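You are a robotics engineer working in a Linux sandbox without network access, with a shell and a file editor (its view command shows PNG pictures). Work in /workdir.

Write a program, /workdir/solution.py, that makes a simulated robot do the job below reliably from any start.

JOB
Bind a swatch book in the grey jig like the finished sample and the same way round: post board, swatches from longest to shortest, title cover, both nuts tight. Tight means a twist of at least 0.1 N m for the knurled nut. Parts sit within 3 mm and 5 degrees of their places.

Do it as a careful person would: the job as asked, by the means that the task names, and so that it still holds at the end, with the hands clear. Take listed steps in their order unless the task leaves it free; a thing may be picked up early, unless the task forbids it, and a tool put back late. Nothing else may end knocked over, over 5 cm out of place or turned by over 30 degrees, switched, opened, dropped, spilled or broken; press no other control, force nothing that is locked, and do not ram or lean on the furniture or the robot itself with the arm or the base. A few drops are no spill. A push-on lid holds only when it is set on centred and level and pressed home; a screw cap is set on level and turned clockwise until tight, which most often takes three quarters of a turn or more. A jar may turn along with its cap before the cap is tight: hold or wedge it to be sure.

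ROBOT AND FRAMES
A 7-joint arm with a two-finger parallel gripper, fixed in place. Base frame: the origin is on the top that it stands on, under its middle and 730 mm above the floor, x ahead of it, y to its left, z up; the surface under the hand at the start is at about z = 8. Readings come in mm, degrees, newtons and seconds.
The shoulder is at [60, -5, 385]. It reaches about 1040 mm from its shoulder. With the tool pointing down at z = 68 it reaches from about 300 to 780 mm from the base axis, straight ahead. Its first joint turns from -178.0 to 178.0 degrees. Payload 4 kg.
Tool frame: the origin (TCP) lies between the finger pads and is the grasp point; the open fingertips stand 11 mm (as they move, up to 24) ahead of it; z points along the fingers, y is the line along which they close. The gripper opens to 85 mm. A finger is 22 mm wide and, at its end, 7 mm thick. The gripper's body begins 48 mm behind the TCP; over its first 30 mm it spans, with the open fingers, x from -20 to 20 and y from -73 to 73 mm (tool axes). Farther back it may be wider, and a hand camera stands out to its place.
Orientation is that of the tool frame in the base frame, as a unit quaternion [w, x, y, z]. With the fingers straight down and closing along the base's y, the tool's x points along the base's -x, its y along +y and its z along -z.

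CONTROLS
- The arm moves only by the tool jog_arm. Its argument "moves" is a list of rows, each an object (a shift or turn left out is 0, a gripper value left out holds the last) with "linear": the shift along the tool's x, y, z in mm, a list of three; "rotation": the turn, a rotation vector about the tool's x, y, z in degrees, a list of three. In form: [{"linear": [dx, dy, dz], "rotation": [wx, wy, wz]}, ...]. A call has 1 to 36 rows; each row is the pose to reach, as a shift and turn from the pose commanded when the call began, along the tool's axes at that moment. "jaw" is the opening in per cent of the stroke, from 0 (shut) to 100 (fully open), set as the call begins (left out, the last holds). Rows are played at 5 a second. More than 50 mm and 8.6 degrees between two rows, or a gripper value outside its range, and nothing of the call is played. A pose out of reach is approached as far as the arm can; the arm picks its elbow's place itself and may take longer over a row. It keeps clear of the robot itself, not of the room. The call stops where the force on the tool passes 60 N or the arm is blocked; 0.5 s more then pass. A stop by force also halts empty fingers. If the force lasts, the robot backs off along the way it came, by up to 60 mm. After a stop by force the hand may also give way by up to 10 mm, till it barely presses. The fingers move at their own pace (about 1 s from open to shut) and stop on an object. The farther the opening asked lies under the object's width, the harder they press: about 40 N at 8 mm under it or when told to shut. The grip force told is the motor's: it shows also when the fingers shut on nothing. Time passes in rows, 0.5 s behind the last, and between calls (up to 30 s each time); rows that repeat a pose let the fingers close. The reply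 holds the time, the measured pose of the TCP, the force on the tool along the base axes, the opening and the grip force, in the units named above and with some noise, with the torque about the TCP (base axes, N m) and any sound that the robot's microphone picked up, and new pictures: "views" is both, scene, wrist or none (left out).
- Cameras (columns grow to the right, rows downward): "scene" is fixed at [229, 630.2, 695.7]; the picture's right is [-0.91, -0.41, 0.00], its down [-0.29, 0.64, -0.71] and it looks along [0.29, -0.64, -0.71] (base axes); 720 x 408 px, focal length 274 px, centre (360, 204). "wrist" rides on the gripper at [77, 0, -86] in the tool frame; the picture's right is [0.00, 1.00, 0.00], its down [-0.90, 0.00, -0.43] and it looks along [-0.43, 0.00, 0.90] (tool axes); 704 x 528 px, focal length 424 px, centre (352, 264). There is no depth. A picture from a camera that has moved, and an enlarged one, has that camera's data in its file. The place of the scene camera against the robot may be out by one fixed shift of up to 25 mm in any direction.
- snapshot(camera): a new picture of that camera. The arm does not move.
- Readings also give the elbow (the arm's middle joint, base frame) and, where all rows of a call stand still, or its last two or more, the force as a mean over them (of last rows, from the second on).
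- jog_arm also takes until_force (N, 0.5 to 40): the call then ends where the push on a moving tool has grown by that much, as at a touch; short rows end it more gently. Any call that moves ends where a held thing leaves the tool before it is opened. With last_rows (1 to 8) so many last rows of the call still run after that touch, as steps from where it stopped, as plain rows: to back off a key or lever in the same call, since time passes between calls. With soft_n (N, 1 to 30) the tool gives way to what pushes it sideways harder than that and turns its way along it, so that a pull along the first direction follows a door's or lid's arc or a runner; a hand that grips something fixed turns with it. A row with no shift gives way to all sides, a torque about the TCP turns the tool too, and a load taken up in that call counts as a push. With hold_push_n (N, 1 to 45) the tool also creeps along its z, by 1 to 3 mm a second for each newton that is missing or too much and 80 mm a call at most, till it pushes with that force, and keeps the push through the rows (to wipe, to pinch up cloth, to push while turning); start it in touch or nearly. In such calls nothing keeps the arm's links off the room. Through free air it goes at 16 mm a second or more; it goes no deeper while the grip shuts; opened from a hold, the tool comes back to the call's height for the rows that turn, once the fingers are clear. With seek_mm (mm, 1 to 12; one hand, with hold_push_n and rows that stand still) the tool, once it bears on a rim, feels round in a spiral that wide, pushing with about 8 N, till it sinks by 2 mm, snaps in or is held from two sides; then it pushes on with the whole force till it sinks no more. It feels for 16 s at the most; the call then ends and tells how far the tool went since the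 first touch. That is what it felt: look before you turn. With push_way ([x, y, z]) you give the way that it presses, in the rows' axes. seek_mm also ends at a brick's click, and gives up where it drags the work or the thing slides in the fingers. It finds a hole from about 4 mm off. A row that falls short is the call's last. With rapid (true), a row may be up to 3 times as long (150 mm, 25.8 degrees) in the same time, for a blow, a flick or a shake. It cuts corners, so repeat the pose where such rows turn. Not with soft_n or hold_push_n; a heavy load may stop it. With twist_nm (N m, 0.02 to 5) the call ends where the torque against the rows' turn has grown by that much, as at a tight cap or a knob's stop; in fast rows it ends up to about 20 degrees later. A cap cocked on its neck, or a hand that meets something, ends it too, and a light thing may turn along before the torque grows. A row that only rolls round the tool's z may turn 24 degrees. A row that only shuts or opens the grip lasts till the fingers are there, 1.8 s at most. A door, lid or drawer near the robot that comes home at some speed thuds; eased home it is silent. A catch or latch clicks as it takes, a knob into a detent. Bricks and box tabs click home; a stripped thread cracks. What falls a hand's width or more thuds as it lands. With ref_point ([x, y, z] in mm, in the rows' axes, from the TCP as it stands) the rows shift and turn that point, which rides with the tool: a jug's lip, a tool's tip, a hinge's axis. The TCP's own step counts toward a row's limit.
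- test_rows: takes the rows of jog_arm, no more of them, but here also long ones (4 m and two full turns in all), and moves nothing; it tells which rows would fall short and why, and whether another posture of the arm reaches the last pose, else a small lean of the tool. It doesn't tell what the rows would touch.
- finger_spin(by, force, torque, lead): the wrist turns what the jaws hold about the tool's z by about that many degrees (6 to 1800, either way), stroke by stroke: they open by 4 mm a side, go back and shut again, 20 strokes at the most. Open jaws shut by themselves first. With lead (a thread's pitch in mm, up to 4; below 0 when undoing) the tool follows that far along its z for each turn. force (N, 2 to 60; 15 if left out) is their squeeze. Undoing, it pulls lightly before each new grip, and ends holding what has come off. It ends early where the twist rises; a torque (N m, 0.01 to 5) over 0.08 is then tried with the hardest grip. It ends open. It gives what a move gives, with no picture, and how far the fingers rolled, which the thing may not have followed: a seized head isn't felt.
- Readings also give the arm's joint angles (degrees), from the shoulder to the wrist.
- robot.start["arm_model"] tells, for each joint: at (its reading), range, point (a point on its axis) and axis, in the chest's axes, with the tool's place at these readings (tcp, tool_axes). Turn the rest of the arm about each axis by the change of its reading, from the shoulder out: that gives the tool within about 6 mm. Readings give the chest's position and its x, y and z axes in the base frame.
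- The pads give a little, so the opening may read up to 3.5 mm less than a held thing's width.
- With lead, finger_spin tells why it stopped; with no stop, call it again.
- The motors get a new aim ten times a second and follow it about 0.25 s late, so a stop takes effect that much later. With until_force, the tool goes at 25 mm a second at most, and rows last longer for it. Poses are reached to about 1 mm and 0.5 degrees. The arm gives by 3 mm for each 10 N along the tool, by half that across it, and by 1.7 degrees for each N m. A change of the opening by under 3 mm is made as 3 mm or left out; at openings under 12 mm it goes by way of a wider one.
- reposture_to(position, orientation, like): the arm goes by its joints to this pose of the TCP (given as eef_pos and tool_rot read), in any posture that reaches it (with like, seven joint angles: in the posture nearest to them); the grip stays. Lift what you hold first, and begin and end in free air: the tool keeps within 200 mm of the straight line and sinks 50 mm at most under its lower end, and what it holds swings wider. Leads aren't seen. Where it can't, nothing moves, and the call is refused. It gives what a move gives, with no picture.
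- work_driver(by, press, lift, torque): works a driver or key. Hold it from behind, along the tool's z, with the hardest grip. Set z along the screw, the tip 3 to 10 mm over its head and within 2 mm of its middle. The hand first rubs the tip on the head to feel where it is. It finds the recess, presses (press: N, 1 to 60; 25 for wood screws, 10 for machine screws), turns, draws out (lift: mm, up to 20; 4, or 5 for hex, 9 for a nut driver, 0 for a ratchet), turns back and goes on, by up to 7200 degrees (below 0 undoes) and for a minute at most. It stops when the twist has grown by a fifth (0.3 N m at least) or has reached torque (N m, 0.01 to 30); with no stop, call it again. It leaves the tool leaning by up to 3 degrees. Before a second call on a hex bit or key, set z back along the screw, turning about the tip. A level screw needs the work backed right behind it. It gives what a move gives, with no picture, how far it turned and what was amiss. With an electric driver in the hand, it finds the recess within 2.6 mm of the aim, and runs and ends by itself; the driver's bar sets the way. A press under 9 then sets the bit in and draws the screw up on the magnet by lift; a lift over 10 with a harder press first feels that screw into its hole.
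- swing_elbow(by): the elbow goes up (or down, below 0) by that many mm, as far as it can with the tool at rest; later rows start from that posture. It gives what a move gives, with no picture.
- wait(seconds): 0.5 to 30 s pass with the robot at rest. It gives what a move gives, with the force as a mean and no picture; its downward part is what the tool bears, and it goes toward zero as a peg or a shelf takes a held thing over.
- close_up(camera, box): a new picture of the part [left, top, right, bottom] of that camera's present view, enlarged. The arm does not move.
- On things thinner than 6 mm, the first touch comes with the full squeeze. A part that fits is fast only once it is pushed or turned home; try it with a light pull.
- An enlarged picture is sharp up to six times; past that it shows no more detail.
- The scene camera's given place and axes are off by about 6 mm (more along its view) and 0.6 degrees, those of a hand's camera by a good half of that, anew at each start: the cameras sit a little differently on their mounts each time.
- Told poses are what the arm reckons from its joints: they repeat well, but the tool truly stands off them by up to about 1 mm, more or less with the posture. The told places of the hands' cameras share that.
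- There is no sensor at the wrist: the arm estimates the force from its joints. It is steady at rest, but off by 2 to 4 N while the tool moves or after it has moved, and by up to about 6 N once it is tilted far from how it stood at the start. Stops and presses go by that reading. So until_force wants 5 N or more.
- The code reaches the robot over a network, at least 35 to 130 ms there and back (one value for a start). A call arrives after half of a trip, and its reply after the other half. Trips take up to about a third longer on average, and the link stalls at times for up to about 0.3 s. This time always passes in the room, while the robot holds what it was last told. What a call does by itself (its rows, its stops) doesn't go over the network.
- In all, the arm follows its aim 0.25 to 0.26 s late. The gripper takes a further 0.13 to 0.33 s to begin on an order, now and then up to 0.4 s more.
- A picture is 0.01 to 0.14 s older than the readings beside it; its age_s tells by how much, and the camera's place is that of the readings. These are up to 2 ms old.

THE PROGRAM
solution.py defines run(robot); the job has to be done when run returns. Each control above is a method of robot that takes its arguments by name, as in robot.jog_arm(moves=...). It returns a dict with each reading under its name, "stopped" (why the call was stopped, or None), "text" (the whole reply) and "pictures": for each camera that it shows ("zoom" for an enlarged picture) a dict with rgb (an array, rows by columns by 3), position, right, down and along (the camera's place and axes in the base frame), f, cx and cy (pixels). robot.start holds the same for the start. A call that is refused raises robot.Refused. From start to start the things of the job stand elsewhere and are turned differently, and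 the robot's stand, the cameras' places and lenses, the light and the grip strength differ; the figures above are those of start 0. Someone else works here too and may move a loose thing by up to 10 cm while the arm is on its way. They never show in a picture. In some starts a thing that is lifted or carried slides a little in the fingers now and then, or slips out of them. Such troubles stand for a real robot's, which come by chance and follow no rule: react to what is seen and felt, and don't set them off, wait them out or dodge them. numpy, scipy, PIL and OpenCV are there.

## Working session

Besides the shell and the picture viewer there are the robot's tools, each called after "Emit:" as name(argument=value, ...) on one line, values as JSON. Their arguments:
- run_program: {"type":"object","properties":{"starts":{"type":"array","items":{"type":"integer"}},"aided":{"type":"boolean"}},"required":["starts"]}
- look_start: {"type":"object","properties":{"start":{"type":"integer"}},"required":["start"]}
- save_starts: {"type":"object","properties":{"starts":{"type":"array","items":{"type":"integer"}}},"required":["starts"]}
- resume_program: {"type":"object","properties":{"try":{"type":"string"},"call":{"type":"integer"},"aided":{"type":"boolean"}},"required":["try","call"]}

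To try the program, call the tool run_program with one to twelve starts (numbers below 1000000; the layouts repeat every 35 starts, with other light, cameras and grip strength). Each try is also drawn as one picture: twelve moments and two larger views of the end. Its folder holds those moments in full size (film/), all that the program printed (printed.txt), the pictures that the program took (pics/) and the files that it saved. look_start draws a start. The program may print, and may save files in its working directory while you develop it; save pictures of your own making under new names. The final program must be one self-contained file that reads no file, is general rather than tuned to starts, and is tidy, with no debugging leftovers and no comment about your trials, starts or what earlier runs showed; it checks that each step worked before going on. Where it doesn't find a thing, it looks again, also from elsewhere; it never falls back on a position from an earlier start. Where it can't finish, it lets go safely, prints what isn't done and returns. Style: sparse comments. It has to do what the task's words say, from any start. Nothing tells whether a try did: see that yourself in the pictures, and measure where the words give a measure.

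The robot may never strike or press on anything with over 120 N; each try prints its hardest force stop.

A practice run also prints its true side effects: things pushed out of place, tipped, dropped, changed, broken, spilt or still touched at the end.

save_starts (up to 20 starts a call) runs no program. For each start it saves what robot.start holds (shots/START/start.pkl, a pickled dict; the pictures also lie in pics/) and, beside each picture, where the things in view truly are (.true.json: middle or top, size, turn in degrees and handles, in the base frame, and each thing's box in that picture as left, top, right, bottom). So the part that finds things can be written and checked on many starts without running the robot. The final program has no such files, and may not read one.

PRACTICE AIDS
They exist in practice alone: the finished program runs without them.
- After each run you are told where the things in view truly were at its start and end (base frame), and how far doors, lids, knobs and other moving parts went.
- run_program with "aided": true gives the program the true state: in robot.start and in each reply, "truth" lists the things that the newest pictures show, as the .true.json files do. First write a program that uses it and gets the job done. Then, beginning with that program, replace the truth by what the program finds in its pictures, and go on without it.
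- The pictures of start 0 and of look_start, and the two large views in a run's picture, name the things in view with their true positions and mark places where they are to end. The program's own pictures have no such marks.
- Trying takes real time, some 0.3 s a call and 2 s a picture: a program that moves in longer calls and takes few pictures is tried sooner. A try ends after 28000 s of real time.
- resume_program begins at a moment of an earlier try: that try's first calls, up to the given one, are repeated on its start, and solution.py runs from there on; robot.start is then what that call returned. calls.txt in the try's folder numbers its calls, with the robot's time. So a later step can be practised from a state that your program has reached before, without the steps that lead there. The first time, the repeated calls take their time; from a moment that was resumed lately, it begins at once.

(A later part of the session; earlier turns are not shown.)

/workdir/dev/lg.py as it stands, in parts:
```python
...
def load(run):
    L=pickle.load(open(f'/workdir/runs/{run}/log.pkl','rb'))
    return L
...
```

View /tmp/m.png

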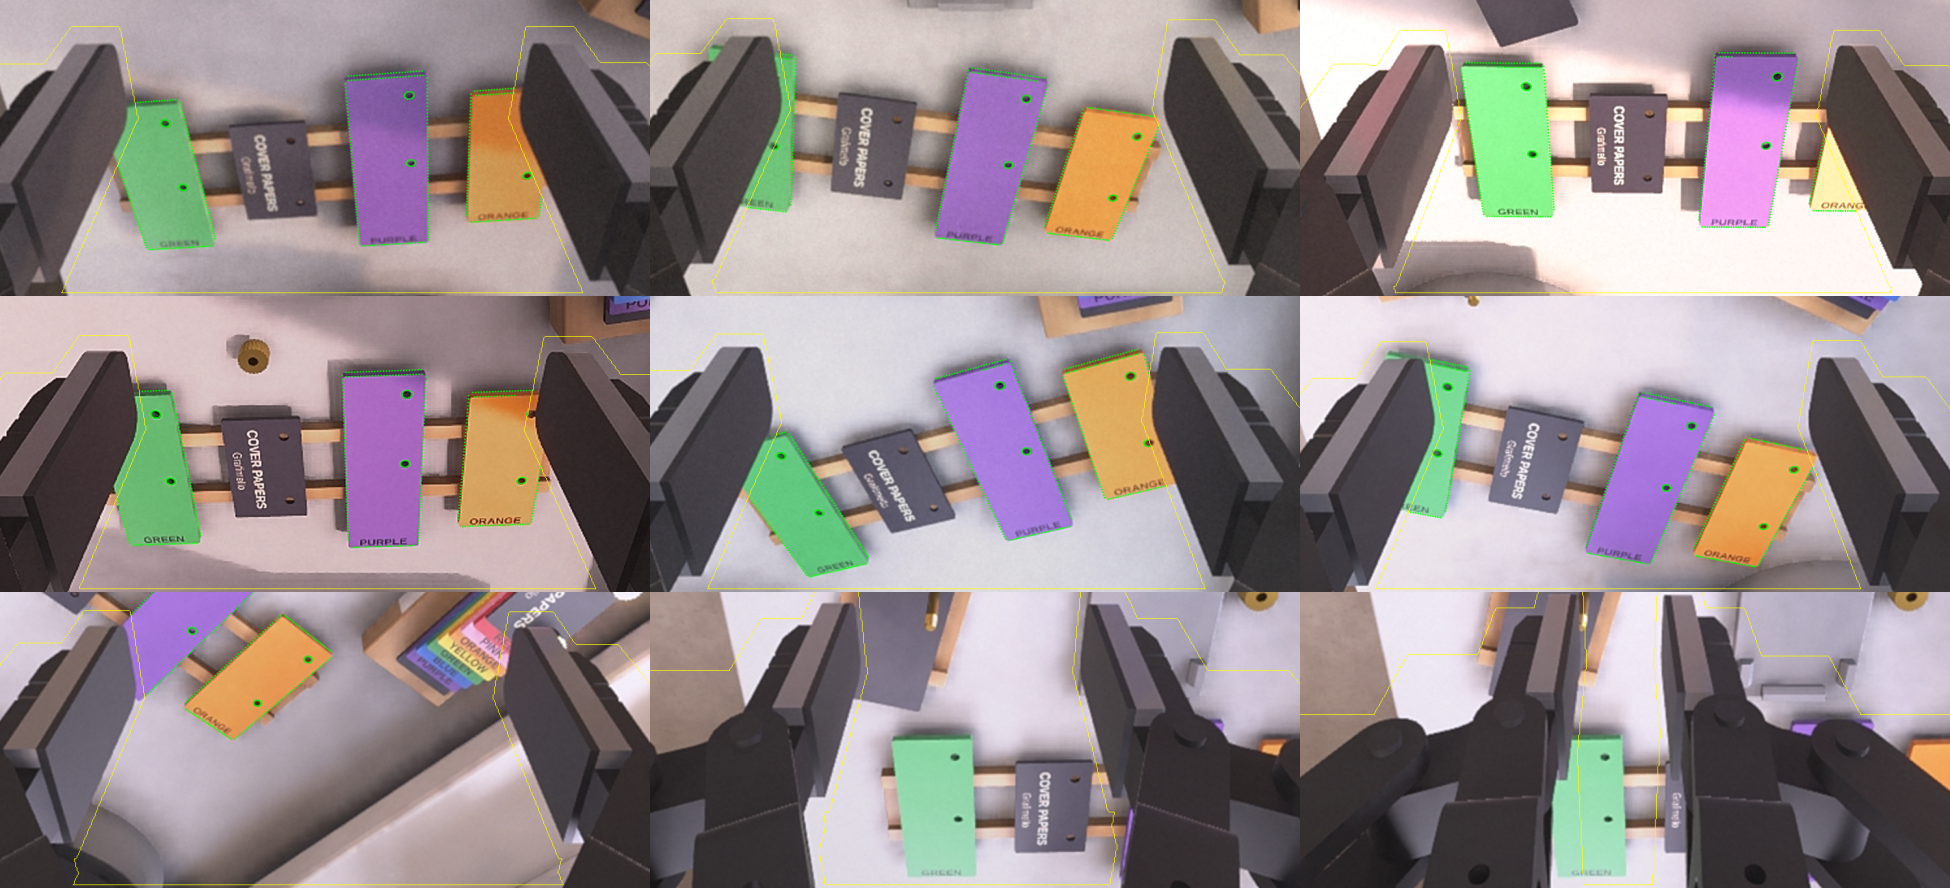

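```bash
cd /workdir; ls; ls src dev runs; cat src/a_head.py src/b_shapes.py
```

```text
dev
mont.py
pics
runs
shots
show.py
solution.py
src
start0
stats.py
dev:
base0.py
cal4.npz
cal_007_start0.pkl
cal_007_start14.pkl
cal_007_start16.pkl
cal_007_start25.pkl
cal_007_start3.pkl
cal_007_start8.pkl
cal_008_start4.pkl
col.py
geo0.py
geo1.py
geo2.py
lg.py
lib.py
m.py
t_cal.py

runs:
002_start1
005_start4
006_start4
007_start0
007_start14
007_start16
007_start25
007_start3
007_start8
008_start4

src:
a_head.py
b_shapes.py
c_view.py
"""Binds the swatch book: post board into the jig, swatches, title cover, two nuts.

Lengths are in mm and angles in degrees. A flat part's frame lies on its underside, midway
between its holes or posts, with x towards the bound end (the head).
"""
import cv2
import numpy as np
from numpy.linalg import inv, norm
from scipy.spatial.transform import Rotation

WIDTH = 54.0
HEAD = 47.0
PINS = np.array([[31.0, -15.0], [-31.0, -15.0]])
HOLE_R = 3.2
POST_R = 3.0
POST_TOP = 46.0
NUT_R = 9.6
NUT_H = 11.0
REST_TOP = 8.0
JIG_TOP = 8.0
SAMPLE_BASE = 25.0

# Length and thickness, in the order of binding.
PLATES = {
    "post board": (174.0, 3.0),
    "purple swatch": (164.0, 4.5),
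    "blue swatch": (154.0, 4.5),
    "green swatch": (144.0, 4.5),
    "yellow swatch": (134.0, 4.5),
    "orange swatch": (124.0, 4.5),
    "pink swatch": (114.0, 4.5),
    "red swatch": (104.0, 4.5),
    "title cover": (94.0, 3.0),
}
BOARD, *SWATCHES, COVER = PLATES
LEVEL = dict(zip(PLATES, np.cumsum([0.0] + [t for _, t in PLATES.values()])))
BOOK_TOP = LEVEL[COVER] + PLATES[COVER][1]
# Hue, its spread, and the least saturation that is left in full sun.
COLOURS = {
    "purple swatch": (-88, 25, 0.2),
    "blue swatch": (-143, 22, 0.25),
    "green swatch": (134, 28, 0.2),
    "yellow swatch": (65, 22, 0.0),
    "orange swatch": (45, 22, 0.12),
    "pink swatch": (-35, 30, 0.0),
    "red swatch": (-3, 15, 0.35),
}
UP = np.array([0.0, 0.0, 1.0])


class Trouble(Exception):
    """A step did not work."""


# ---------------------------------------------------------------- geometry

def turn(axis, degrees):
    return Rotation.from_euler(axis, degrees, degrees=True).as_matrix()


def frame(position=(0, 0, 0), rotation=None):
    T = np.eye(4)
    T[:3, 3] = position
    if rotation is not None:
        T[:3, :3] = rotation
    return T


def flat(x, y, z, yaw):
    return frame((x, y, z), turn("z", yaw))


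def apply(T, points):
    return np.asarray(points, float) @ T[:3, :3].T + T[:3, 3]


def nudged(T, step):
    """T shifted and turned (radians) along its own axes."""
    return T @ frame(step[:3], Rotation.from_rotvec(step[3:]).as_matrix())


def offset(A, B):
    """The step that takes A to B."""
    D = inv(A) @ B
    return np.r_[D[:3, 3], Rotation.from_matrix(D[:3, :3]).as_rotvec()]


def apart(A, B):
    step = offset(A, B)
    return norm(step[:3]), np.degrees(norm(step[3:]))


def yaw_of(T):
    return np.degrees(np.arctan2(T[1, 0], T[0, 0]))


def tilt_of(T):
    return np.degrees(np.arccos(min(1.0, abs(T[2, 2]))))


def wrap(degrees):
    return (degrees + 180.0) % 360.0 - 180.0


def unit(v):
    v = np.asarray(v, float)
    return v / (norm(v, axis=-1, keepdims=True) + 1e-12)


def grid(*axes):
    return np.stack(np.meshgrid(*axes, indexing="ij"), -1).reshape(-1, len(axes)).astype(float)


def ring(radius, count):
    a = np.arange(count) * 2 * np.pi / count
    return radius * np.c_[np.cos(a), np.sin(a), np.zeros(count)]


def tip_ahead(opening):
    """How far the fingertips stand ahead of the TCP."""
    return np.sqrt(57.0 ** 2 - (opening / 2 - 6) ** 2) - 33.0


def finger_boxes(opening):
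    """Boxes in the tool frame that enclose the finger on the +y side."""
    y, z = opening / 2, tip_ahead(opening)
    return [((-11, y, z - 38), (11, y + 7.5, z)),
            ((-11, y + 5, z - 38), (11, y + 16, z - 12)),
            ((-18, y + 2, z - 62), (18, y + 25, z - 38)),
            ((-19, y - 3, z - 85), (19, y + 30, z - 55)),
            ((-14, y + 20, z - 95), (14, y + 45, z - 48)),
            ((-14, y + 20, z - 100), (14, 85, z - 62))]


def hidden(eye, points, solids):
    """Which points lie behind one of the boxes, each given as (frame, low, high)."""
    out = np.zeros(len(points), bool)
    for T, low, high in solids:
        back = inv(T)
        start = apply(back, points)
        way = apply(back, eye) - start
        way[abs(way) < 1e-9] = 1e-9
        a, b = (np.asarray(low) - start) / way, (np.asarray(high) - start) / way
        enter, leave = np.minimum(a, b).max(1), np.maximum(a, b).min(1)
        out |= (leave > enter) & (leave > 0) & (enter < 1)
    return out


# ---------------------------------------------------------------- shapes

class Shape:
    """A rigid thing's edges: sample points, each with its tangent and its two faces.

    A face is given as its normal times its extent away from the edge.
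    """

    def __init__(self):
        self.rows = np.zeros((0, 12))
        self.tags = np.zeros(0, "U8")
        self.rods = []
        self.boxes = []

    def add(self, tag, *columns):
        rows = np.hstack(np.broadcast_arrays(*[np.asarray(c, float) for c in columns]))
        self.rows = np.vstack([self.rows, rows])
        self.tags = np.r_[self.tags, [tag] * len(rows)]

    def line(self, tag, a, b, face, other, step=3.0, inset=2.5):
        a, b = np.array(a, float), np.array(b, float)
        length = norm(b - a)
        t = np.linspace(inset, length - inset, max(2, int(length / step))) / length
        self.add(tag, a + t[:, None] * (b - a), unit(b - a), face, other)

    def circle(self, tag, centre, radius, count, face, other):
        """Faces are given as (outward, upward) parts."""
        out = ring(1.0, count)
        self.add(tag, np.asarray(centre) + radius * out, np.cross(UP, out),
                 face[0] * out + face[1] * UP, other[0] * out + other[1] * UP)

    def slab(self, x0, x1, half, z0, z1, tag=None):
        sides = [("head", (x1, -half), (x1, half), (1, 0, 0), 2.0),
                 ("tail", (x0, -half), (x0, half), (-1, 0, 0), 2.0),
                 ("left", (x0, half), (x1, half), (0, 1, 0), 3.0),
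                 ("right", (x0, -half), (x1, -half), (0, -1, 0), 3.0)]
        for name, a, b, out, step in sides:
            for z, face in ((z1, 40 * UP), (z0, -40 * UP)):
                self.line(tag or name, (*a, z), (*b, z), face, (z1 - z0) * np.array(out), step)
        self.boxes.append(((x0 + 0.3, 0.3 - half, z0 + 0.3), (x1 - 0.3, half - 0.3, z1 - 0.3)))

    def posts(self, foot):
        for x, y in PINS:
            self.rods.append(((x, y), POST_R, foot + 2, POST_TOP - 2.5))
            self.circle("post", (x, y, POST_TOP - 1.8), POST_R, 24, (0.43, 0.25), (0.5, 0))
            self.circle("post", (x, y, POST_TOP), 2.0, 16, (0, 4), (0.43, 0.25))

    def solids(self, T):
        return [(T, low, high) for low, high in self.boxes]

    def rod_solids(self, T, margin=1.0):
        return [(T, (x - r - margin, y - r - margin, z0 - 2), (x + r + margin, y + r + margin, z1 + 3))
                for (x, y), r, z0, z1 in self.rods]

    def seen_from(self, eye, focal):
        """Points, tangents, weights and tags of the edges that show from eye."""
        points, tangents = self.rows[:, :3], self.rows[:, 3:6]
        ray = eye - points
        scale = focal / (ray ** 2).sum(1)
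        widths = np.c_[(ray * self.rows[:, 6:9]).sum(1), (ray * self.rows[:, 9:]).sum(1)] * scale[:, None]
        narrow, wide = widths.min(1), widths.max(1)
        # An edge is blurred by the next one where the face between them is a few pixels wide.
        weight = np.where(narrow <= 0, np.where(wide > 2.5, 1.0, 0.4) * (wide > 0), 0.5 * (narrow > 3.0))
        tags = self.tags
        behind = hidden(eye, points, self.rod_solids(np.eye(4)))
        weight[behind & (tags != "post") & (tags != "rim") & (tags != "hole")] = 0
        for centre, radius, z0, z1 in self.rods:
            way = eye[:2] - centre
            if norm(way) < 2 * radius:
                continue
            count = int(min(14, (z1 - z0) * norm(way) * focal / norm(eye - (*centre, z1)) ** 2 / 2))
            for side in (1, -1):
                angle = np.arctan2(way[1], way[0]) + side * np.arccos(radius / norm(way))
                foot = np.asarray(centre) + radius * np.array([np.cos(angle), np.sin(angle)])
                points = np.vstack([points, np.c_[np.tile(foot, (count, 1)), np.linspace(z0, z1, count)]])
                tangents = np.vstack([tangents, np.tile(UP, (count, 1))])
                weight = np.r_[weight, np.ones(count)]
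                tags = np.r_[tags, np.full(count, "post")]
        keep = weight > 0
        keep[keep] = ~hidden(eye, points[keep], self.solids(np.eye(4)))
        return points[keep], tangents[keep], weight[keep], tags[keep]


def plate_shape(name):
    length, thickness = PLATES[name]
    shape = Shape()
    shape.slab(HEAD - length, HEAD, WIDTH / 2, 0, thickness)
    if name == BOARD:
        shape.posts(thickness)
    else:
        for x, y in PINS:
            shape.circle("hole", (x, y, thickness), HOLE_R, 16, (0, 10), (0, -1))
    return shape


def book_shape(top):
    """The book as far as it is stacked, up to and including the plate named."""
    shape = Shape()
    for name, (length, thickness) in PLATES.items():
        shape.slab(HEAD - length, HEAD, WIDTH / 2, LEVEL[name], LEVEL[name] + thickness,
                   None if name == top else "below")
        if name == top:
            shape.posts(LEVEL[name] + thickness)
            return shape


def nut_shape():
    shape = Shape()
    shape.circle("rim", (0, 0, NUT_H), NUT_R, 48, (0, 6), (NUT_H, 0))
    shape.circle("rim", (0, 0, 0), NUT_R, 48, (0, -6), (NUT_H, 0))
    shape.circle("hole", (0, 0, NUT_H), HOLE_R, 32, (0, 6), (0, -1))
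    shape.rods.append(((0, 0), NUT_R + 0.2, 1.0, NUT_H - 1))
    return shape


def jig_shape():
    """The jig's frame lies on the table under its middle."""
    shape = Shape()
    shape.slab(-98, 98, 39.3, 0, JIG_TOP, "plate")
    stops = [(flat(0, 0, 0, yaw), 87.2, 20.0) for yaw in (0, 180)]
    stops += [(flat(x, 0, 0, yaw), 27.3, 9.0) for x in (-75.8, 75.8) for yaw in (90, -90)]
    for T, inner, half in stops:
        section = np.array([(inner, JIG_TOP), (inner, 10.6), (inner + 3.2, 14.8),
                            (inner + 8.4, 14.8), (inner + 8.4, JIG_TOP)])
        sides = np.diff(section, axis=0)
        faces = np.c_[-sides[:, 1], np.zeros(4), sides[:, 0]]
        stop = Shape()
        for k in (1, 2, 3):
            x, z = section[k]
            stop.line("stop", (x, -half, z), (x, half, z), faces[k - 1], faces[k], 2.0, 1.0)
        for y in (-half, half):
            for k in (1, 2):
                a, b = section[k], section[k + 1]
                stop.line("stop", (a[0], y, a[1]), (b[0], y, b[1]), 18 * unit(faces[k]),
                          (0, 6 * np.sign(y), 0), 1.5, 1.0)
        shape.add("stop", apply(T, stop.rows[:, :3]),
                  *[stop.rows[:, k:k + 3] @ T[:3, :3].T for k in (3, 6, 9)])
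        corners = apply(T, [(inner + 3.5, 0.3 - half, JIG_TOP), (inner + 8.1, half - 0.3, 14.5)])
        shape.boxes.append((corners.min(0), corners.max(0)))
    return shape


SHAPES = {name: plate_shape(name) for name in PLATES}
BOOKS = {name: book_shape(name) for name in PLATES}
NUT = nut_shape()
JIG = jig_shape()
BOARD_IN_JIG = frame((PLATES[BOARD][0] / 2 - HEAD, 0, JIG_TOP))


def sample_solids(T):
    """The sample's frame is that of its post board."""
    return [(T, (-143, -45, -SAMPLE_BASE), (63, 45, 1)),
            (T, (-130, -30, 0), (50, 30, 22)),
            (T, (-92, -30, 0), (50, 30, BOOK_TOP + 1)),
            (T, (-44, -28, 0), (44, -2, BOOK_TOP + NUT_H + 2))]
```

```bash
cd /workdir; cat src/c_view.py; cat dev/lib.py dev/lg.py dev/m.py dev/base0.py
```

```text
# ---------------------------------------------------------------- pictures and edge fitting

def camera_frame(picture):
    u, _, vt = np.linalg.svd(np.column_stack([picture[k] for k in ("right", "down", "along")]))
    return frame(picture["position"], u @ vt)


class Camera:
    """Where the hand's camera sits: as told in the tool frame, and the correction to that."""

    def __init__(self, told):
        self.told = told
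        self.correction = np.eye(4)
        self.calibrated = False


class View:
    def __init__(self, picture, opening, camera):
        self.camera = camera
        self.opening = opening
        self.told = camera_frame(picture)
        self.tool = self.told @ inv(camera.told)
        self.focal = float(picture["f"])
        self.centre = np.array([picture["cx"], picture["cy"]]) - 0.5
        self.rgb = np.asarray(picture["rgb"], np.float32)[..., :3]
        r, g, b = np.moveaxis(self.rgb, 2, 0)
        self.signal = np.dstack([(r + g + b) / 3, r - g, (r + g) / 2 - b])
        smooth = cv2.blur(self.signal, (1, 3))
        self.noise = max(0.8, float(np.median(norm(np.diff(smooth[::3], axis=1), axis=2))))
        self.mask_fingers()

    @property
    def pose(self):
        return self.told @ self.camera.correction

    @property
    def eye(self):
        return self.pose[:3, 3]

    def project(self, points):
        local = apply(inv(self.pose), points)
        depth = np.maximum(local[..., 2:], 1e-3)
        return local[..., :2] / depth * self.focal + self.centre

    def mask_fingers(self):
        blocked = np.zeros(self.rgb.shape[:2], np.uint8)
        margin = 1.0 if self.camera.calibrated else 5.0
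        for low, high in finger_boxes(self.opening):
            corners = grid(*zip(np.array(low) - margin, np.array(high) + margin))
            for side in (1, -1):
                pixels = self.project(apply(self.tool, corners * (1, side, 1)))
                hull = cv2.convexHull(np.clip(pixels, -3e4, 3e4).astype(np.int32))
                cv2.fillConvexPoly(blocked, hull, 1)
        blocked[:2] = blocked[-2:] = blocked[:, :2] = blocked[:, -2:] = 1
        self.room = cv2.distanceTransform(1 - blocked, cv2.DIST_L2, 3)

    def sample(self, image, pixels, smooth=cv2.INTER_LINEAR):
        pixels = np.clip(pixels, -100, 5000).astype(np.float32)
        shape = pixels.shape[:-1]
        if pixels.size == 0:
            return np.zeros(shape + image.shape[2:], np.float32)
        if pixels.ndim != 3:
            pixels = pixels.reshape(1, -1, 2)
        return cv2.remap(image, pixels, None, smooth).reshape(shape + image.shape[2:])

    def shows(self, points, solids=(), margin=1.0):
        return (self.sample(self.room, self.project(points)) > margin) & ~hidden(self.eye, points, solids)

    def colours(self):
        """Hue, saturation and brightness, measured against the table's grey."""
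        pixels = self.rgb[::4, ::4][self.room[::4, ::4] > 0]
        high, mean = pixels.max(1), pixels.mean(1) + 1
        grey = (high - pixels.min(1) < 0.25 * mean) & (high < 250)
        white, level = np.ones(3), 200.0
        if grey.sum() > 50:
            grey &= mean >= np.median(mean[grey])
            white, level = np.median(pixels[grey] / mean[grey, None], 0), np.median(mean[grey])
        c = cv2.GaussianBlur(self.rgb, (0, 0), 0.7) / white.astype(np.float32)
        high = c.max(2) + 1e-3
        hue = np.degrees(np.arctan2(0.866 * (c[..., 1] - c[..., 2]), c[..., 0] - c[..., 1:].mean(2)))
        return hue, (high - c.min(2)) / high, high / np.float32(level)


def ramp(x, low, high):
    return np.clip((x - low) / (high - low), 0, 1).astype(np.float32)


def likeness(colours, name):
    """How well each pixel's colour suits the thing named, from 0 to 1."""
    hue, saturation, value = colours
    if name in (BOARD, COVER):
        return ramp(value, 0.95, 0.7) * ramp(saturation, 0.45, 0.3)
    if name == "jig":
        return ramp(saturation, 0.2, 0.1) * ramp(value, 0.35, 0.5)
    if name in ("brass", "wood"):
        least = 0.3 if name == "brass" else 0.15
        return ramp(abs(wrap(hue - 42)), 30, 18) * ramp(saturation, least, least + 0.12)
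    centre, spread, least = COLOURS[name]
    match = ramp(abs(wrap(hue - centre)), spread + 12, spread - 5)
    if least:
        return match * ramp(saturation, 0.6 * least, 1.2 * least)
    if name == "pink swatch":
        match *= ramp(saturation, 0.5, 0.35)
    pale = ramp(saturation, 0.12, 0.06)
    return np.maximum(match * (1 - pale), 0.8 * pale * ramp(value, 0.8, 0.95))


class Edges:
    """The picture's edges near where a shape at T would have its own."""

    def __init__(self, view, shape, T, reach, solids=()):
        local, tangents, weight, tags = shape.seen_from(apply(inv(T), view.eye), view.focal)
        points = apply(T, local)
        keep = view.shows(points, solids, 2.5)
        local, points, self.weight, self.tags = local[keep], points[keep], weight[keep], tags[keep]
        self.view, self.local = view, local
        self.pixels = view.project(points)
        along = unit(view.project(points + 0.1 * tangents[keep] @ T[:3, :3].T) - self.pixels)
        self.normals = along[:, ::-1] * (-1, 1)
        steps = np.arange(-reach - 1.5, reach + 1.51, 0.5)
        line = self.pixels[:, None] + steps[:, None] * self.normals[:, None]
        profile = sum(view.sample(view.signal, line + k * along[:, None], cv2.INTER_CUBIC)
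                      for k in (-1, 0, 1)) / 3
        slope = norm(profile[:, 2:] - profile[:, :-2], axis=2)
        a, b, c = slope[:, :-2], slope[:, 1:-1], slope[:, 2:]
        peak = (b >= a) & (b > c) & (view.sample(view.room, line[:, 2:-2]) > 1.5)
        shift = steps[2:-2] + 0.25 * np.clip((a - c) / np.minimum(a - 2 * b + c, -1e-6), -1, 1)
        strength = peak * b ** 2 / (b ** 2 + (3.5 * view.noise) ** 2)
        strength *= (b / (b.max(1, initial=0, keepdims=True) + 1e-6)) ** 0.5
        best = np.argsort(-strength, axis=1)[:, :4]
        self.shift = np.take_along_axis(shift, best, 1)
        self.strength = np.take_along_axis(strength, best, 1)

    def misses(self, T):
        moved = self.view.project(apply(T, self.local)) - self.pixels
        return self.shift - (moved * self.normals).sum(1)[:, None]

    def equations(self, T, spread):
        """Weights, wanted pixel shifts, and their slopes for steps of the thing and of the camera."""
        misses = self.misses(T)
        pull = self.strength * np.exp(-0.5 * (misses / spread) ** 2)
        total = pull.sum(1)
        wanted = (pull * misses).sum(1) / (total + 1e-9)
        relative = inv(self.view.pose) @ T
        seen = apply(relative, self.local)
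        depth = seen[:, 2:]
        slope = np.c_[self.normals, -(self.normals * seen[:, :2]).sum(1, keepdims=True) / depth]
        slope *= self.view.focal / depth
        own = slope @ relative[:3, :3]
        weight = self.weight * total / (total + 0.15) / (0.5 + spread ** 2)
        return (weight, wanted, np.c_[own, np.cross(self.local, own)],
                -np.c_[slope, np.cross(seen, slope)])

    def support(self, T, within):
        return (self.strength * (abs(self.misses(T)) < within)).max(1, initial=0)


def firmness(shift, angle):
    """Prior weights from the standard deviations of shifts (mm) and turns (degrees)."""
    return 1 / np.r_[np.broadcast_to(shift, 3), np.radians(np.broadcast_to(angle, 3))] ** 2


def spreads(first):
    return np.geomspace(first, 0.6, max(2, int(np.ceil(np.log(first / 0.6) / np.log(1.6))) + 1))


class Fit:
    """The pose at which a shape's edges best agree with the views, starting from guess."""

    def __init__(self, shape, guess, views, prior, error=3.0, solids=(), anchor=None):
        anchor = guess if anchor is None else anchor
        T = guess
        scales = [v.focal / max(norm(v.eye - T[:3, 3]), 50) for v in views]
        for spread in spreads(max(0.8, error * max(scales))):
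            own = [max(0.6, spread * s / max(scales)) for s in scales]
            edges = [Edges(v, shape, T, 2 * s + 0.5, solids) for v, s in zip(views, own)]
            for _ in range(4):
                matrix, vector = np.diag(prior), prior * offset(T, anchor)
                for e, s in zip(edges, own):
                    weight, wanted, slopes, _ = e.equations(T, s)
                    matrix += slopes.T @ (slopes * weight[:, None])
                    vector += slopes.T @ (weight * wanted)
                T = nudged(T, np.linalg.solve(matrix, vector))
        self.pose = T
        self.hits = np.concatenate([e.support(T, max(0.9, 0.3 * s)) for e, s in zip(edges, scales)])
        self.tags = np.concatenate([e.tags for e in edges])
        self.weight = np.concatenate([e.weight for e in edges])

    def count(self, *tags):
        return int(np.isin(self.tags, tags).sum()) if tags else len(self.tags)

    def score(self, *tags):
        """The share of the edges named (or of all) that the pictures bear out."""
        weight = self.weight * (np.isin(self.tags, tags) if tags else 1)
        return float((weight * self.hits).sum() / (weight.sum() + 2))


def calibrate(camera, views, poses, solids, error):
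    """Adjusts the camera's correction together with the poses of plates that lie on their rests."""
    names = list(poses)
    poses = dict(poses)
    told = [v.told for v in views]
    anchors = {n: flat(*T[:2, 3], REST_TOP, yaw_of(T)) for n, T in poses.items()}
    prior = np.concatenate([firmness((4, 4, 5), 0.5)] + [firmness((30, 30, 0.25), (0.3, 0.15, 20))] * len(names)
                           + [firmness(0.15, 0.03)] * len(views))
    size = len(prior)
    for spread in [*spreads(error), 0.6]:
        edges = [(i, j, Edges(v, SHAPES[n], poses[n], 2 * spread + 0.5, solids))
                 for i, n in enumerate(names) for j, v in enumerate(views)]
        for _ in range(4):
            back = [offset(camera.correction, np.eye(4))] + [offset(poses[n], anchors[n]) for n in names]
            back += [offset(v.told, T) for v, T in zip(views, told)]
            matrix, vector = np.diag(prior), prior * np.concatenate(back)
            for i, j, e in edges:
                weight, wanted, own, eye = e.equations(poses[names[i]], spread)
                slopes = np.c_[eye, own, eye]
                index = np.r_[0:6, 6 + 6 * i:12 + 6 * i, size - 6 * (len(views) - j):size - 6 * (len(views) - j - 1)]
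                matrix[np.ix_(index, index)] += slopes.T @ (slopes * weight[:, None])
                vector[index] += slopes.T @ (weight * wanted)
            steps = np.linalg.solve(matrix, vector).reshape(-1, 6)
            camera.correction = nudged(camera.correction, steps[0])
            for n, step in zip(names, steps[1:]):
                poses[n] = nudged(poses[n], step)
            for v, step in zip(views, steps[1 + len(names):]):
                v.told = nudged(v.told, step)
    scores = [np.concatenate([e.support(poses[names[i]], 0.9) for i, k, e in edges if k == j] + [np.zeros(1)]).mean()
              for j in range(len(views))]
    for v, T in zip(views, told):
        v.told = T
    return poses, scores


import glob,sys,pickle,json,time,os
for f in sorted(glob.glob('/workdir/src/*.py')): exec(compile(open(f).read(),f,'exec'))
from lg import *
np.set_printoptions(suppress=True,linewidth=170,precision=2)
TOLD=frame((76.9,0,-85.9),np.array([[0,1,0],[-.9025,0,-.4307],[-.4307,0,.9025]]).T)
LN={int(v[0]):k for k,v in PLATES.items()}
def truth_poses(T):
    out={};nuts=[]
    for t in T:
        if 'size' not in t: continue
        L=int(t['size'][0]); c=t['centre']
        if t['name'] in('paper swatch','title cover','post board'): out[LN[L]]=flat(c[0],c[1],8,t['yaw']+180)@frame((L/2-47,0,0))
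        if t['name']=='knurled nut': nuts.append(np.array(c[:2]))
        if t['name']=='finished sample': out['sample']=flat(c[0],c[1],25,t['yaw']+180)@frame((40,0,0))
    return out,nuts
def draw(v,items,scale=1):
    im=cv2.resize(v.rgb[:,:,::-1].astype(np.uint8),None,fx=scale,fy=scale,interpolation=cv2.INTER_CUBIC)
    for sh,T in items:
        p,_,w,_=sh.seen_from(apply(inv(T),v.eye),v.focal); P=apply(T,p); ok=v.shows(P)
        for u in (v.project(P)[ok]+.5)*scale-.5: cv2.circle(im,(int(round(u[0]*16)),int(round(u[1]*16))),10,(0,255,0),-1,cv2.LINE_AA,4)
    cs,_=cv2.findContours((v.room>0).astype(np.uint8),cv2.RETR_LIST,cv2.CHAIN_APPROX_SIMPLE)
    cv2.drawContours(im,[c*scale for c in cs],-1,(0,255,255),1)
    return im
def show(T): return np.r_[T[:3,3],Rotation.from_matrix(T[:3,:3]).as_euler('xyz',degrees=True)]
import pickle,glob,numpy as np,cv2
from m import tile
def load(run):
    L=pickle.load(open(f'/workdir/runs/{run}/log.pkl','rb'))
    return L
def pics(run):
    out=[]
    for tag,r in load(run):
        if isinstance(r,dict) and r.get('pictures'):
            for c,p in r['pictures'].items():
                if c!='scene': out.append((tag,p,r))
    return out
import sys,cv2,numpy as np
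def tile(ims,out,cols=2,scale=1.0,names=None):
    ims=[cv2.resize(i,None,fx=scale,fy=scale,interpolation=cv2.INTER_AREA) if scale!=1 else i.copy() for i in ims]
    H=max(i.shape[0] for i in ims);W=max(i.shape[1] for i in ims)
    rows=(len(ims)+cols-1)//cols
    M=np.zeros((rows*H,cols*W,3),np.uint8)
    for k,i in enumerate(ims):
        if names: cv2.putText(i,str(names[k]),(4,14),0,0.45,(0,0,255),1)
        M[k//cols*H:k//cols*H+i.shape[0],k%cols*W:k%cols*W+i.shape[1]]=i
    cv2.imwrite(out,M)
if __name__=='__main__':
    cols=int(sys.argv[1]); sc=float(sys.argv[2]); fs=sys.argv[3:]
    tile([cv2.imread(f) for f in fs],'/tmp/m.png',cols,sc,[f.split('/')[-1] for f in fs])
import numpy as np, pickle, time
from scipy.spatial.transform import Rotation as Rot
def q2R(q): return Rot.from_quat([q[1],q[2],q[3],q[0]]).as_matrix()
def R2q(R):
    x,y,z,w=Rot.from_matrix(R).as_quat(); return [float(w),float(x),float(y),float(z)]
def down(yaw,pitch=0):
    return Rot.from_euler('z',yaw,degrees=True).as_matrix()@Rot.from_euler('y',-pitch,degrees=True).as_matrix()@np.diag([1.,-1,-1])
LOG=[];OUT=open('out.txt','w')
class A:
    def __init__(s,robot):
        s.r=robot; s.last=robot.start; s.sync()
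    def sync(s): s.cp=s.p; s.cR=s.R
    def note(s,tag,r,full=False):
        s.last=r if 'eef_pos' in r else s.last
        LOG.append((tag,r))
        if full: print(tag,r['text'],file=OUT,flush=True)
        elif 'eef_pos' in r: print(tag,r['t'],r['eef_pos'],'F',r['force'],'w',r['width'],r['gripper_force'],'q',r['joint angles'],r['stopped'] or '', 'err',np.round(s.p-s.cp,2),np.round(Rot.from_matrix(s.R@s.cR.T).as_rotvec(degrees=True),2),file=OUT,flush=True)
        return r
    @property
    def p(s): return np.array(s.last['eef_pos'],float)
    @property
    def R(s): return q2R(s.last['tool_rot'])
    def go(s,p=None,R=None,tag='go',step=40,full=False,hold=0,**kw):
        R=s.cR if R is None else R
        p=s.cp if p is None else p
        d=s.cR.T@(np.array(p,float)-s.cp); w=Rot.from_matrix(s.cR.T@R).as_rotvec(degrees=True)
        n=int(max(1,np.ceil(np.linalg.norm(d)/step),np.ceil(np.linalg.norm(w)/8)))
        rows=[{'linear':(d*k/n).tolist(),'rotation':(w*k/n).tolist()} for k in range(1,n+1)]
        rows+=[rows[-1]]*hold
        s.cp=np.array(p,float); s.cR=R
        r=s.note(tag,s.r.jog_arm(moves=rows,**kw),full)
        if r['stopped']: s.sync()
        return r
    def rep(s,p,R,like):
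        s.cp=np.array(p,float); s.cR=R
        return s.note('rep',s.r.reposture_to(position=list(map(float,p)),orientation=R2q(R),like=like))
    def wait(s,t,tag='wait'): return s.note(tag,s.r.wait(seconds=t))
    def save(s): pickle.dump(LOG,open('log.pkl','wb'))
```

View /workdir/start0/pics/000_scene.png

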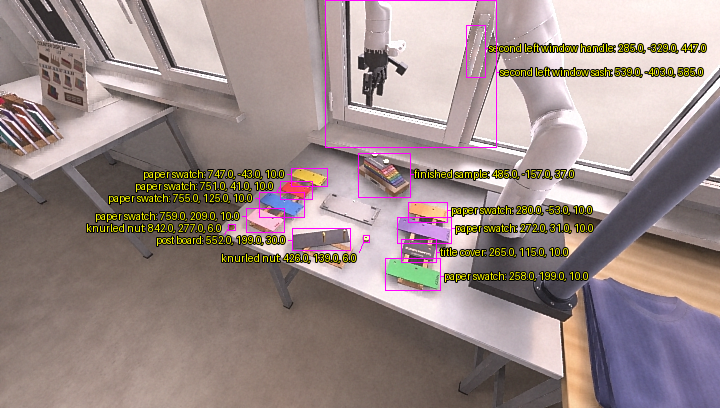

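```bash
cd /workdir; cat solution.py; cat dev/t_cal.py; python3 -c "
import pickle
s=pickle.load(open('shots/0/start.pkl','rb'))
print(s.keys()); 
import json
print(json.dumps(s['arm_model'])[:3000]); print(s['text'])"; cat shots/0/pics/*scene.true.json | head -c 2500; nproc
```

```text
import numpy as np, pickle, time
from scipy.spatial.transform import Rotation as Rot
def q2R(q): return Rot.from_quat([q[1],q[2],q[3],q[0]]).as_matrix()
def R2q(R):
    x,y,z,w=Rot.from_matrix(R).as_quat(); return [float(w),float(x),float(y),float(z)]
def down(yaw,pitch=0):
    return Rot.from_euler('z',yaw,degrees=True).as_matrix()@Rot.from_euler('y',-pitch,degrees=True).as_matrix()@np.diag([1.,-1,-1])
LOG=[];OUT=open('out.txt','w')
class A:
    def __init__(s,robot):
        s.r=robot; s.last=robot.start; s.sync()
    def sync(s): s.cp=s.p; s.cR=s.R
    def note(s,tag,r,full=False):
        s.last=r if 'eef_pos' in r else s.last
        LOG.append((tag,r))
        if full: print(tag,r['text'],file=OUT,flush=True)
        elif 'eef_pos' in r: print(tag,r['t'],r['eef_pos'],'F',r['force'],'w',r['width'],r['gripper_force'],'q',r['joint angles'],r['stopped'] or '', 'err',np.round(s.p-s.cp,2),np.round(Rot.from_matrix(s.R@s.cR.T).as_rotvec(degrees=True),2),file=OUT,flush=True)
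        return r
    @property
    def p(s): return np.array(s.last['eef_pos'],float)
    @property
    def R(s): return q2R(s.last['tool_rot'])
    def go(s,p=None,R=None,tag='go',step=40,full=False,hold=0,**kw):
        R=s.cR if R is None else R
        p=s.cp if p is None else p
        d=s.cR.T@(np.array(p,float)-s.cp); w=Rot.from_matrix(s.cR.T@R).as_rotvec(degrees=True)
        n=int(max(1,np.ceil(np.linalg.norm(d)/step),np.ceil(np.linalg.norm(w)/8)))
        rows=[{'linear':(d*k/n).tolist(),'rotation':(w*k/n).tolist()} for k in range(1,n+1)]
        rows+=[rows[-1]]*hold
        s.cp=np.array(p,float); s.cR=R
        r=s.note(tag,s.r.jog_arm(moves=rows,**kw),full)
        if r['stopped']: s.sync()
        return r
    def rep(s,p,R,like):
        s.cp=np.array(p,float); s.cR=R
        return s.note('rep',s.r.reposture_to(position=list(map(float,p)),orientation=R2q(R),like=like))
    def wait(s,t,tag='wait'): return s.note(tag,s.r.wait(seconds=t))
    def save(s): pickle.dump(LOG,open('log.pkl','wb'))
def zoom(a,r,pt,half,tag):
    c=r['pictures']['wrist']; d=np.array(pt)-c['position']; z=d@c['along']
    u=c['cx']+c['f']*(d@c['right'])/z; v=c['cy']+c['f']*(d@c['down'])/z
    u=min(max(u,half),704-half); v=min(max(v,half*.75),528-half*.75)
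    a.note(tag,a.r.close_up(camera='wrist',box=[int(u-half),int(v-half*.75),int(u+half),int(v+half*.75)]))
def run(robot):
    a=A(robot)
    a.go([480,60,330])
    a.rep([480,60,330],down(0),[-10,25,0,90,0,60,-10])
    a.go([470,130,460],down(0,25),tag='high',hold=3,views='wrist')
    for y in (0,45,90,-45,-90):
        a.go([525,140,280],down(y,0),tag='roll%d'%y,hold=3,views='wrist')
    r=a.go([525,140,140],down(0,15),tag='jig',hold=3,views='wrist')
    zoom(a,r,[625,140,8],80,'jigfar'); zoom(a,r,[455,140,8],80,'jignear'); zoom(a,r,[510,80,8],60,'nuttop')
    r=a.go([560,140,70],down(0,-25),tag='jigobl',hold=3,views='wrist')
    zoom(a,r,[455,140,8],90,'jigobl1'); zoom(a,r,[510,80,8],60,'nutobl')
    r=a.go([540,170,70],down(80,-20),tag='jigside',hold=3,views='wrist')
    zoom(a,r,[455,140,8],110,'jigside1'); zoom(a,r,[510,95,8],70,'nutside')
    a.go([540,170,130],down(0,0))
    r=a.go([560,240,85],down(-90,-25),tag='bside',hold=3,views='wrist')
    zoom(a,r,[578,253,35],70,'post1'); zoom(a,r,[514,270,35],70,'post2')
    r=a.go([520,285,120],down(-15,15),tag='btop',hold=3,views='wrist')
    zoom(a,r,[578,253,35],60,'posttop')
    r=a.go([610,270,85],down(-15,-20),tag='bend',hold=3,views='wrist')
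    zoom(a,r,[578,253,35],70,'postend')
    a.go([700,171,120],down(0,20),tag='blue',hold=3,views='wrist')
    a.go([700,50,120],down(0,20),tag='red',hold=3,views='wrist')
    r=a.go([720,171,60],down(60,0),tag='blueside',hold=3,views='wrist')
    zoom(a,r,[790,160,10],70,'bluecorner')
    a.go([500,150,200],down(0,0))
    r=a.go([345,191,110],down(0,5),tag='cover',hold=3,views='wrist')
    a.go([450,150,130],down(0,0))
    r=a.go([500,30,170],down(80,0),tag='sample1',hold=3,views='wrist')
    r=a.go([520,-30,200],down(0,15),tag='sample2',hold=3,views='wrist')
    r=a.go([700,-20,260],down(0,15),tag='sill',hold=3,views='wrist')
    for j in (100,80,64,40,24):
        a.go([600,250,200],down(0,0),jaw=j,hold=8,tag='jaw%d'%j,views='both')
    a.save()
from lib import *
ims=[]
for run in ['007_start0','007_start3','007_start14','007_start25','007_start8','007_start16','008_start4']:
    L=load(run); T=[r for t,r in L if t=='truth']; T=T[0] if T else json.load(open('../shots/4/pics/000_scene.true.json'))['things']
    P,nuts=truth_poses(T)
    cam=Camera(TOLD); ps=pics(run)
    vs=[View(p,85.2,cam) for t,p,r in ps[:6]]
    t0=time.time()
    sol=sample_solids(P['sample']) if 'sample' in P else []
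    po,sc=calibrate(cam,vs,{n:P[n] for n in SWATCHES},sol,8)
    print(run,show(cam.correction),np.array(sc),round(time.time()-t0,1),[round(v.noise,1) for v in vs])
    print('   ',np.array([show(inv(P[n])@po[n]) for n in po]).mean(0),np.array([show(inv(P[n])@po[n]) for n in po]).std(0))
    pickle.dump((cam.correction,po),open(f'cal_{run}.pkl','wb'))
    cam.calibrated=True
    v=View(ps[2][1],85.2,cam)
    ims.append(draw(v,[(SHAPES[n],po[n]) for n in po],2)[600:,200:1200])
for t,p,r in ps[-3::2]: ims.append(draw(View(p,r['width'],cam),[],2)[600:,200:1200])
tile(ims,'/tmp/m.png',3,.65)
dict_keys(['stopped', 'text', 't', 'eef_pos', 'tool_rot', 'force', 'ft_torque', 'width', 'gripper_force', 'joint angles', 'elbow', 'chest position', 'chest axes', 'pictures', 'arm_model'])
{"at": [2.3, 36.69, 40.7, 81.3, -24.42, 70.97, -139.33], "range": [[-175.0, 175.0], [-126.0, 126.0], [-175.0, 175.0], [2.0, 145.0], [-175.0, 175.0], [-117.0, 117.0], [-175.0, 175.0]], "point": [[60.0, 0.0, -128.3], [60.2, -5.4, 0.0], [186.1, -6.7, 168.7], [314.8, 3.3, 335.0], [467.3, -120.2, 264.4], [543.3, -185.4, 229.9], [543.5, -185.0, 62.4]], "axis": [[0.0, 0.0, 1.0], [-0.0401, 0.9992, 0.0], [-0.597, -0.024, -0.8019], [0.4921, 0.7785, -0.3896], [-0.7166, 0.6164, 0.3264], [0.6524, 0.7579, 0.0013], [-0.0006, -0.0012, 1.0]], "slides": [false, false, false, false, false, false, false], "tcp": [543.6, -184.9, -79.6], "tool_axes": [[-1.0, 0.0009, -0.0006], [0.0009, 1.0, 0.0012], [0.0006, 0.0012, -1.0]]}
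t: 0.0
eef_pos: [543.6, -184.9, 305.1]
tool_rot: [0.0, 0.001, 1.0, 0.001]
force: [0.0, 0.0, 0.0]
ft_torque: [0.0, 0.0, 0.0]
width: 85.3
gripper_force: 0.0
joint angles: [2.3, 36.7, 40.7, 81.3, -24.4, 71.0, -139.3]
elbow: [315.0, 3.2, 719.9]
chest position: [-0.1, 0.1, 384.9]
chest axes: [[1.0, 0.0, 0.0], [0.0, 1.0, 0.0], [0.0, 0.0, 1.0]]
{"time_s": 0.0, "things": [{"name": "post board", "centre": [552.0, 199.0, 30.0], "size": [174.0, 54.0, 46.0], "yaw": 36.0, "tilt": 3, "foot_top_z": [3.0, 58.0], "box": [292, 228, 350, 250]}, {"name": "paper swatch", "centre": [272.0, 31.0, 10.0], "size": [164.0, 54.0, 4.0], "yaw": -175.0, "tilt": 0, "foot_top_z": [8.0, 13.0], "box": [397, 217, 451, 243]}, {"name": "paper swatch", "centre": [755.0, 125.0, 10.0], "size": [154.0, 54.0, 4.0], "yaw": 177.0, "tilt": 0, "foot_top_z": [8.0, 13.0], "box": [259, 192, 304, 217]}, {"name": "paper swatch", "centre": [258.0, 199.0, 10.0], "size": [144.0, 54.0, 4.0], "yaw": -175.0, "tilt": 0, "foot_top_z": [8.0, 13.0], "box": [385, 258, 440, 290]}, {"name": "paper swatch", "centre": [747.0, -43.0, 10.0], "size": [134.0, 54.0, 4.0], "yaw": 177.0, "tilt": 0, "foot_top_z": [8.0, 13.0], "box": [291, 168, 327, 186]}, {"name": "paper swatch", "centre": [280.0, -53.0, 10.0], "size": [124.0, 54.0, 4.0], "yaw": -175.0, "tilt": 0, "foot_top_z": [8.0, 13.0], "box": [408, 202, 447, 222]}, {"name": "paper swatch", "centre": [759.0, 209.0, 10.0], "size": [114.0, 54.0, 4.0], "yaw": 177.0, "tilt": 0, "foot_top_z": [8.0, 13.0], "box": [246, 208, 284, 232]}, {"name": "paper swatch", "centre": [751.0, 41.0, 10.0], "size": [104.0, 54.0, 4.0], "yaw": 177.0, "tilt": 0, "foot_top_z": [8.0, 13.0], "box": [280, 181, 312, 199]}, {"name": "title cover", "centre": [265.0, 115.0, 10.0], "size": [94.0, 54.0, 3.0], "yaw": -175.0, "tilt":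 0, "foot_top_z": [8.0, 11.0], "box": [401, 239, 436, 262]}, {"name": "knurled nut", "centre": [842.0, 277.0, 6.0], "size": [20.0, 19.0, 11.0], "yaw": 6.0, "tilt": 0, "foot_top_z": [0.0, 11.0], "box": [228, 224, 235, 230]}, {"name": "knurled nut", "centre": [426.0, 139.0, 6.0], "size": [20.0, 19.0, 11.0], "yaw": -161.0, "tilt": 0, "foot_top_z": [0.0, 11.0], "box": [363, 235, 369, 242]}, {"name": "finished sample", "centre": [485.0, -157.0, 37.0], "size": [200.0, 84.0, 73.0], "yaw": 156.0, "tilt": 0, "foot_top_z": [0.0, 73.0], "box": [358, 153, 410, 197]}, {"name": "second left window handle", "centre": [285.0, -329.0, 447.0], "handles": [[286.0, -321.0, 408.0]], "moves": "turns", "axis": [0.0, -1.0, 0.0], "pivot": [286.0, -363.0, 488.0], "now": 0.0, "shut_open": [0.0, 90.0], "box": [466, 25, 485, 77]}, {"name": "second left window sash", "centre": [539.0, -403.0, 585.0], "handles": [[366.0, -321.0, 488.0]], "moves": "turns", "axis": [0.0, 0.0, -1.0], "pivot": [812.0, -363.0, 585.0], "now": 0.0, "shut_open": [0.0, 80.02
```

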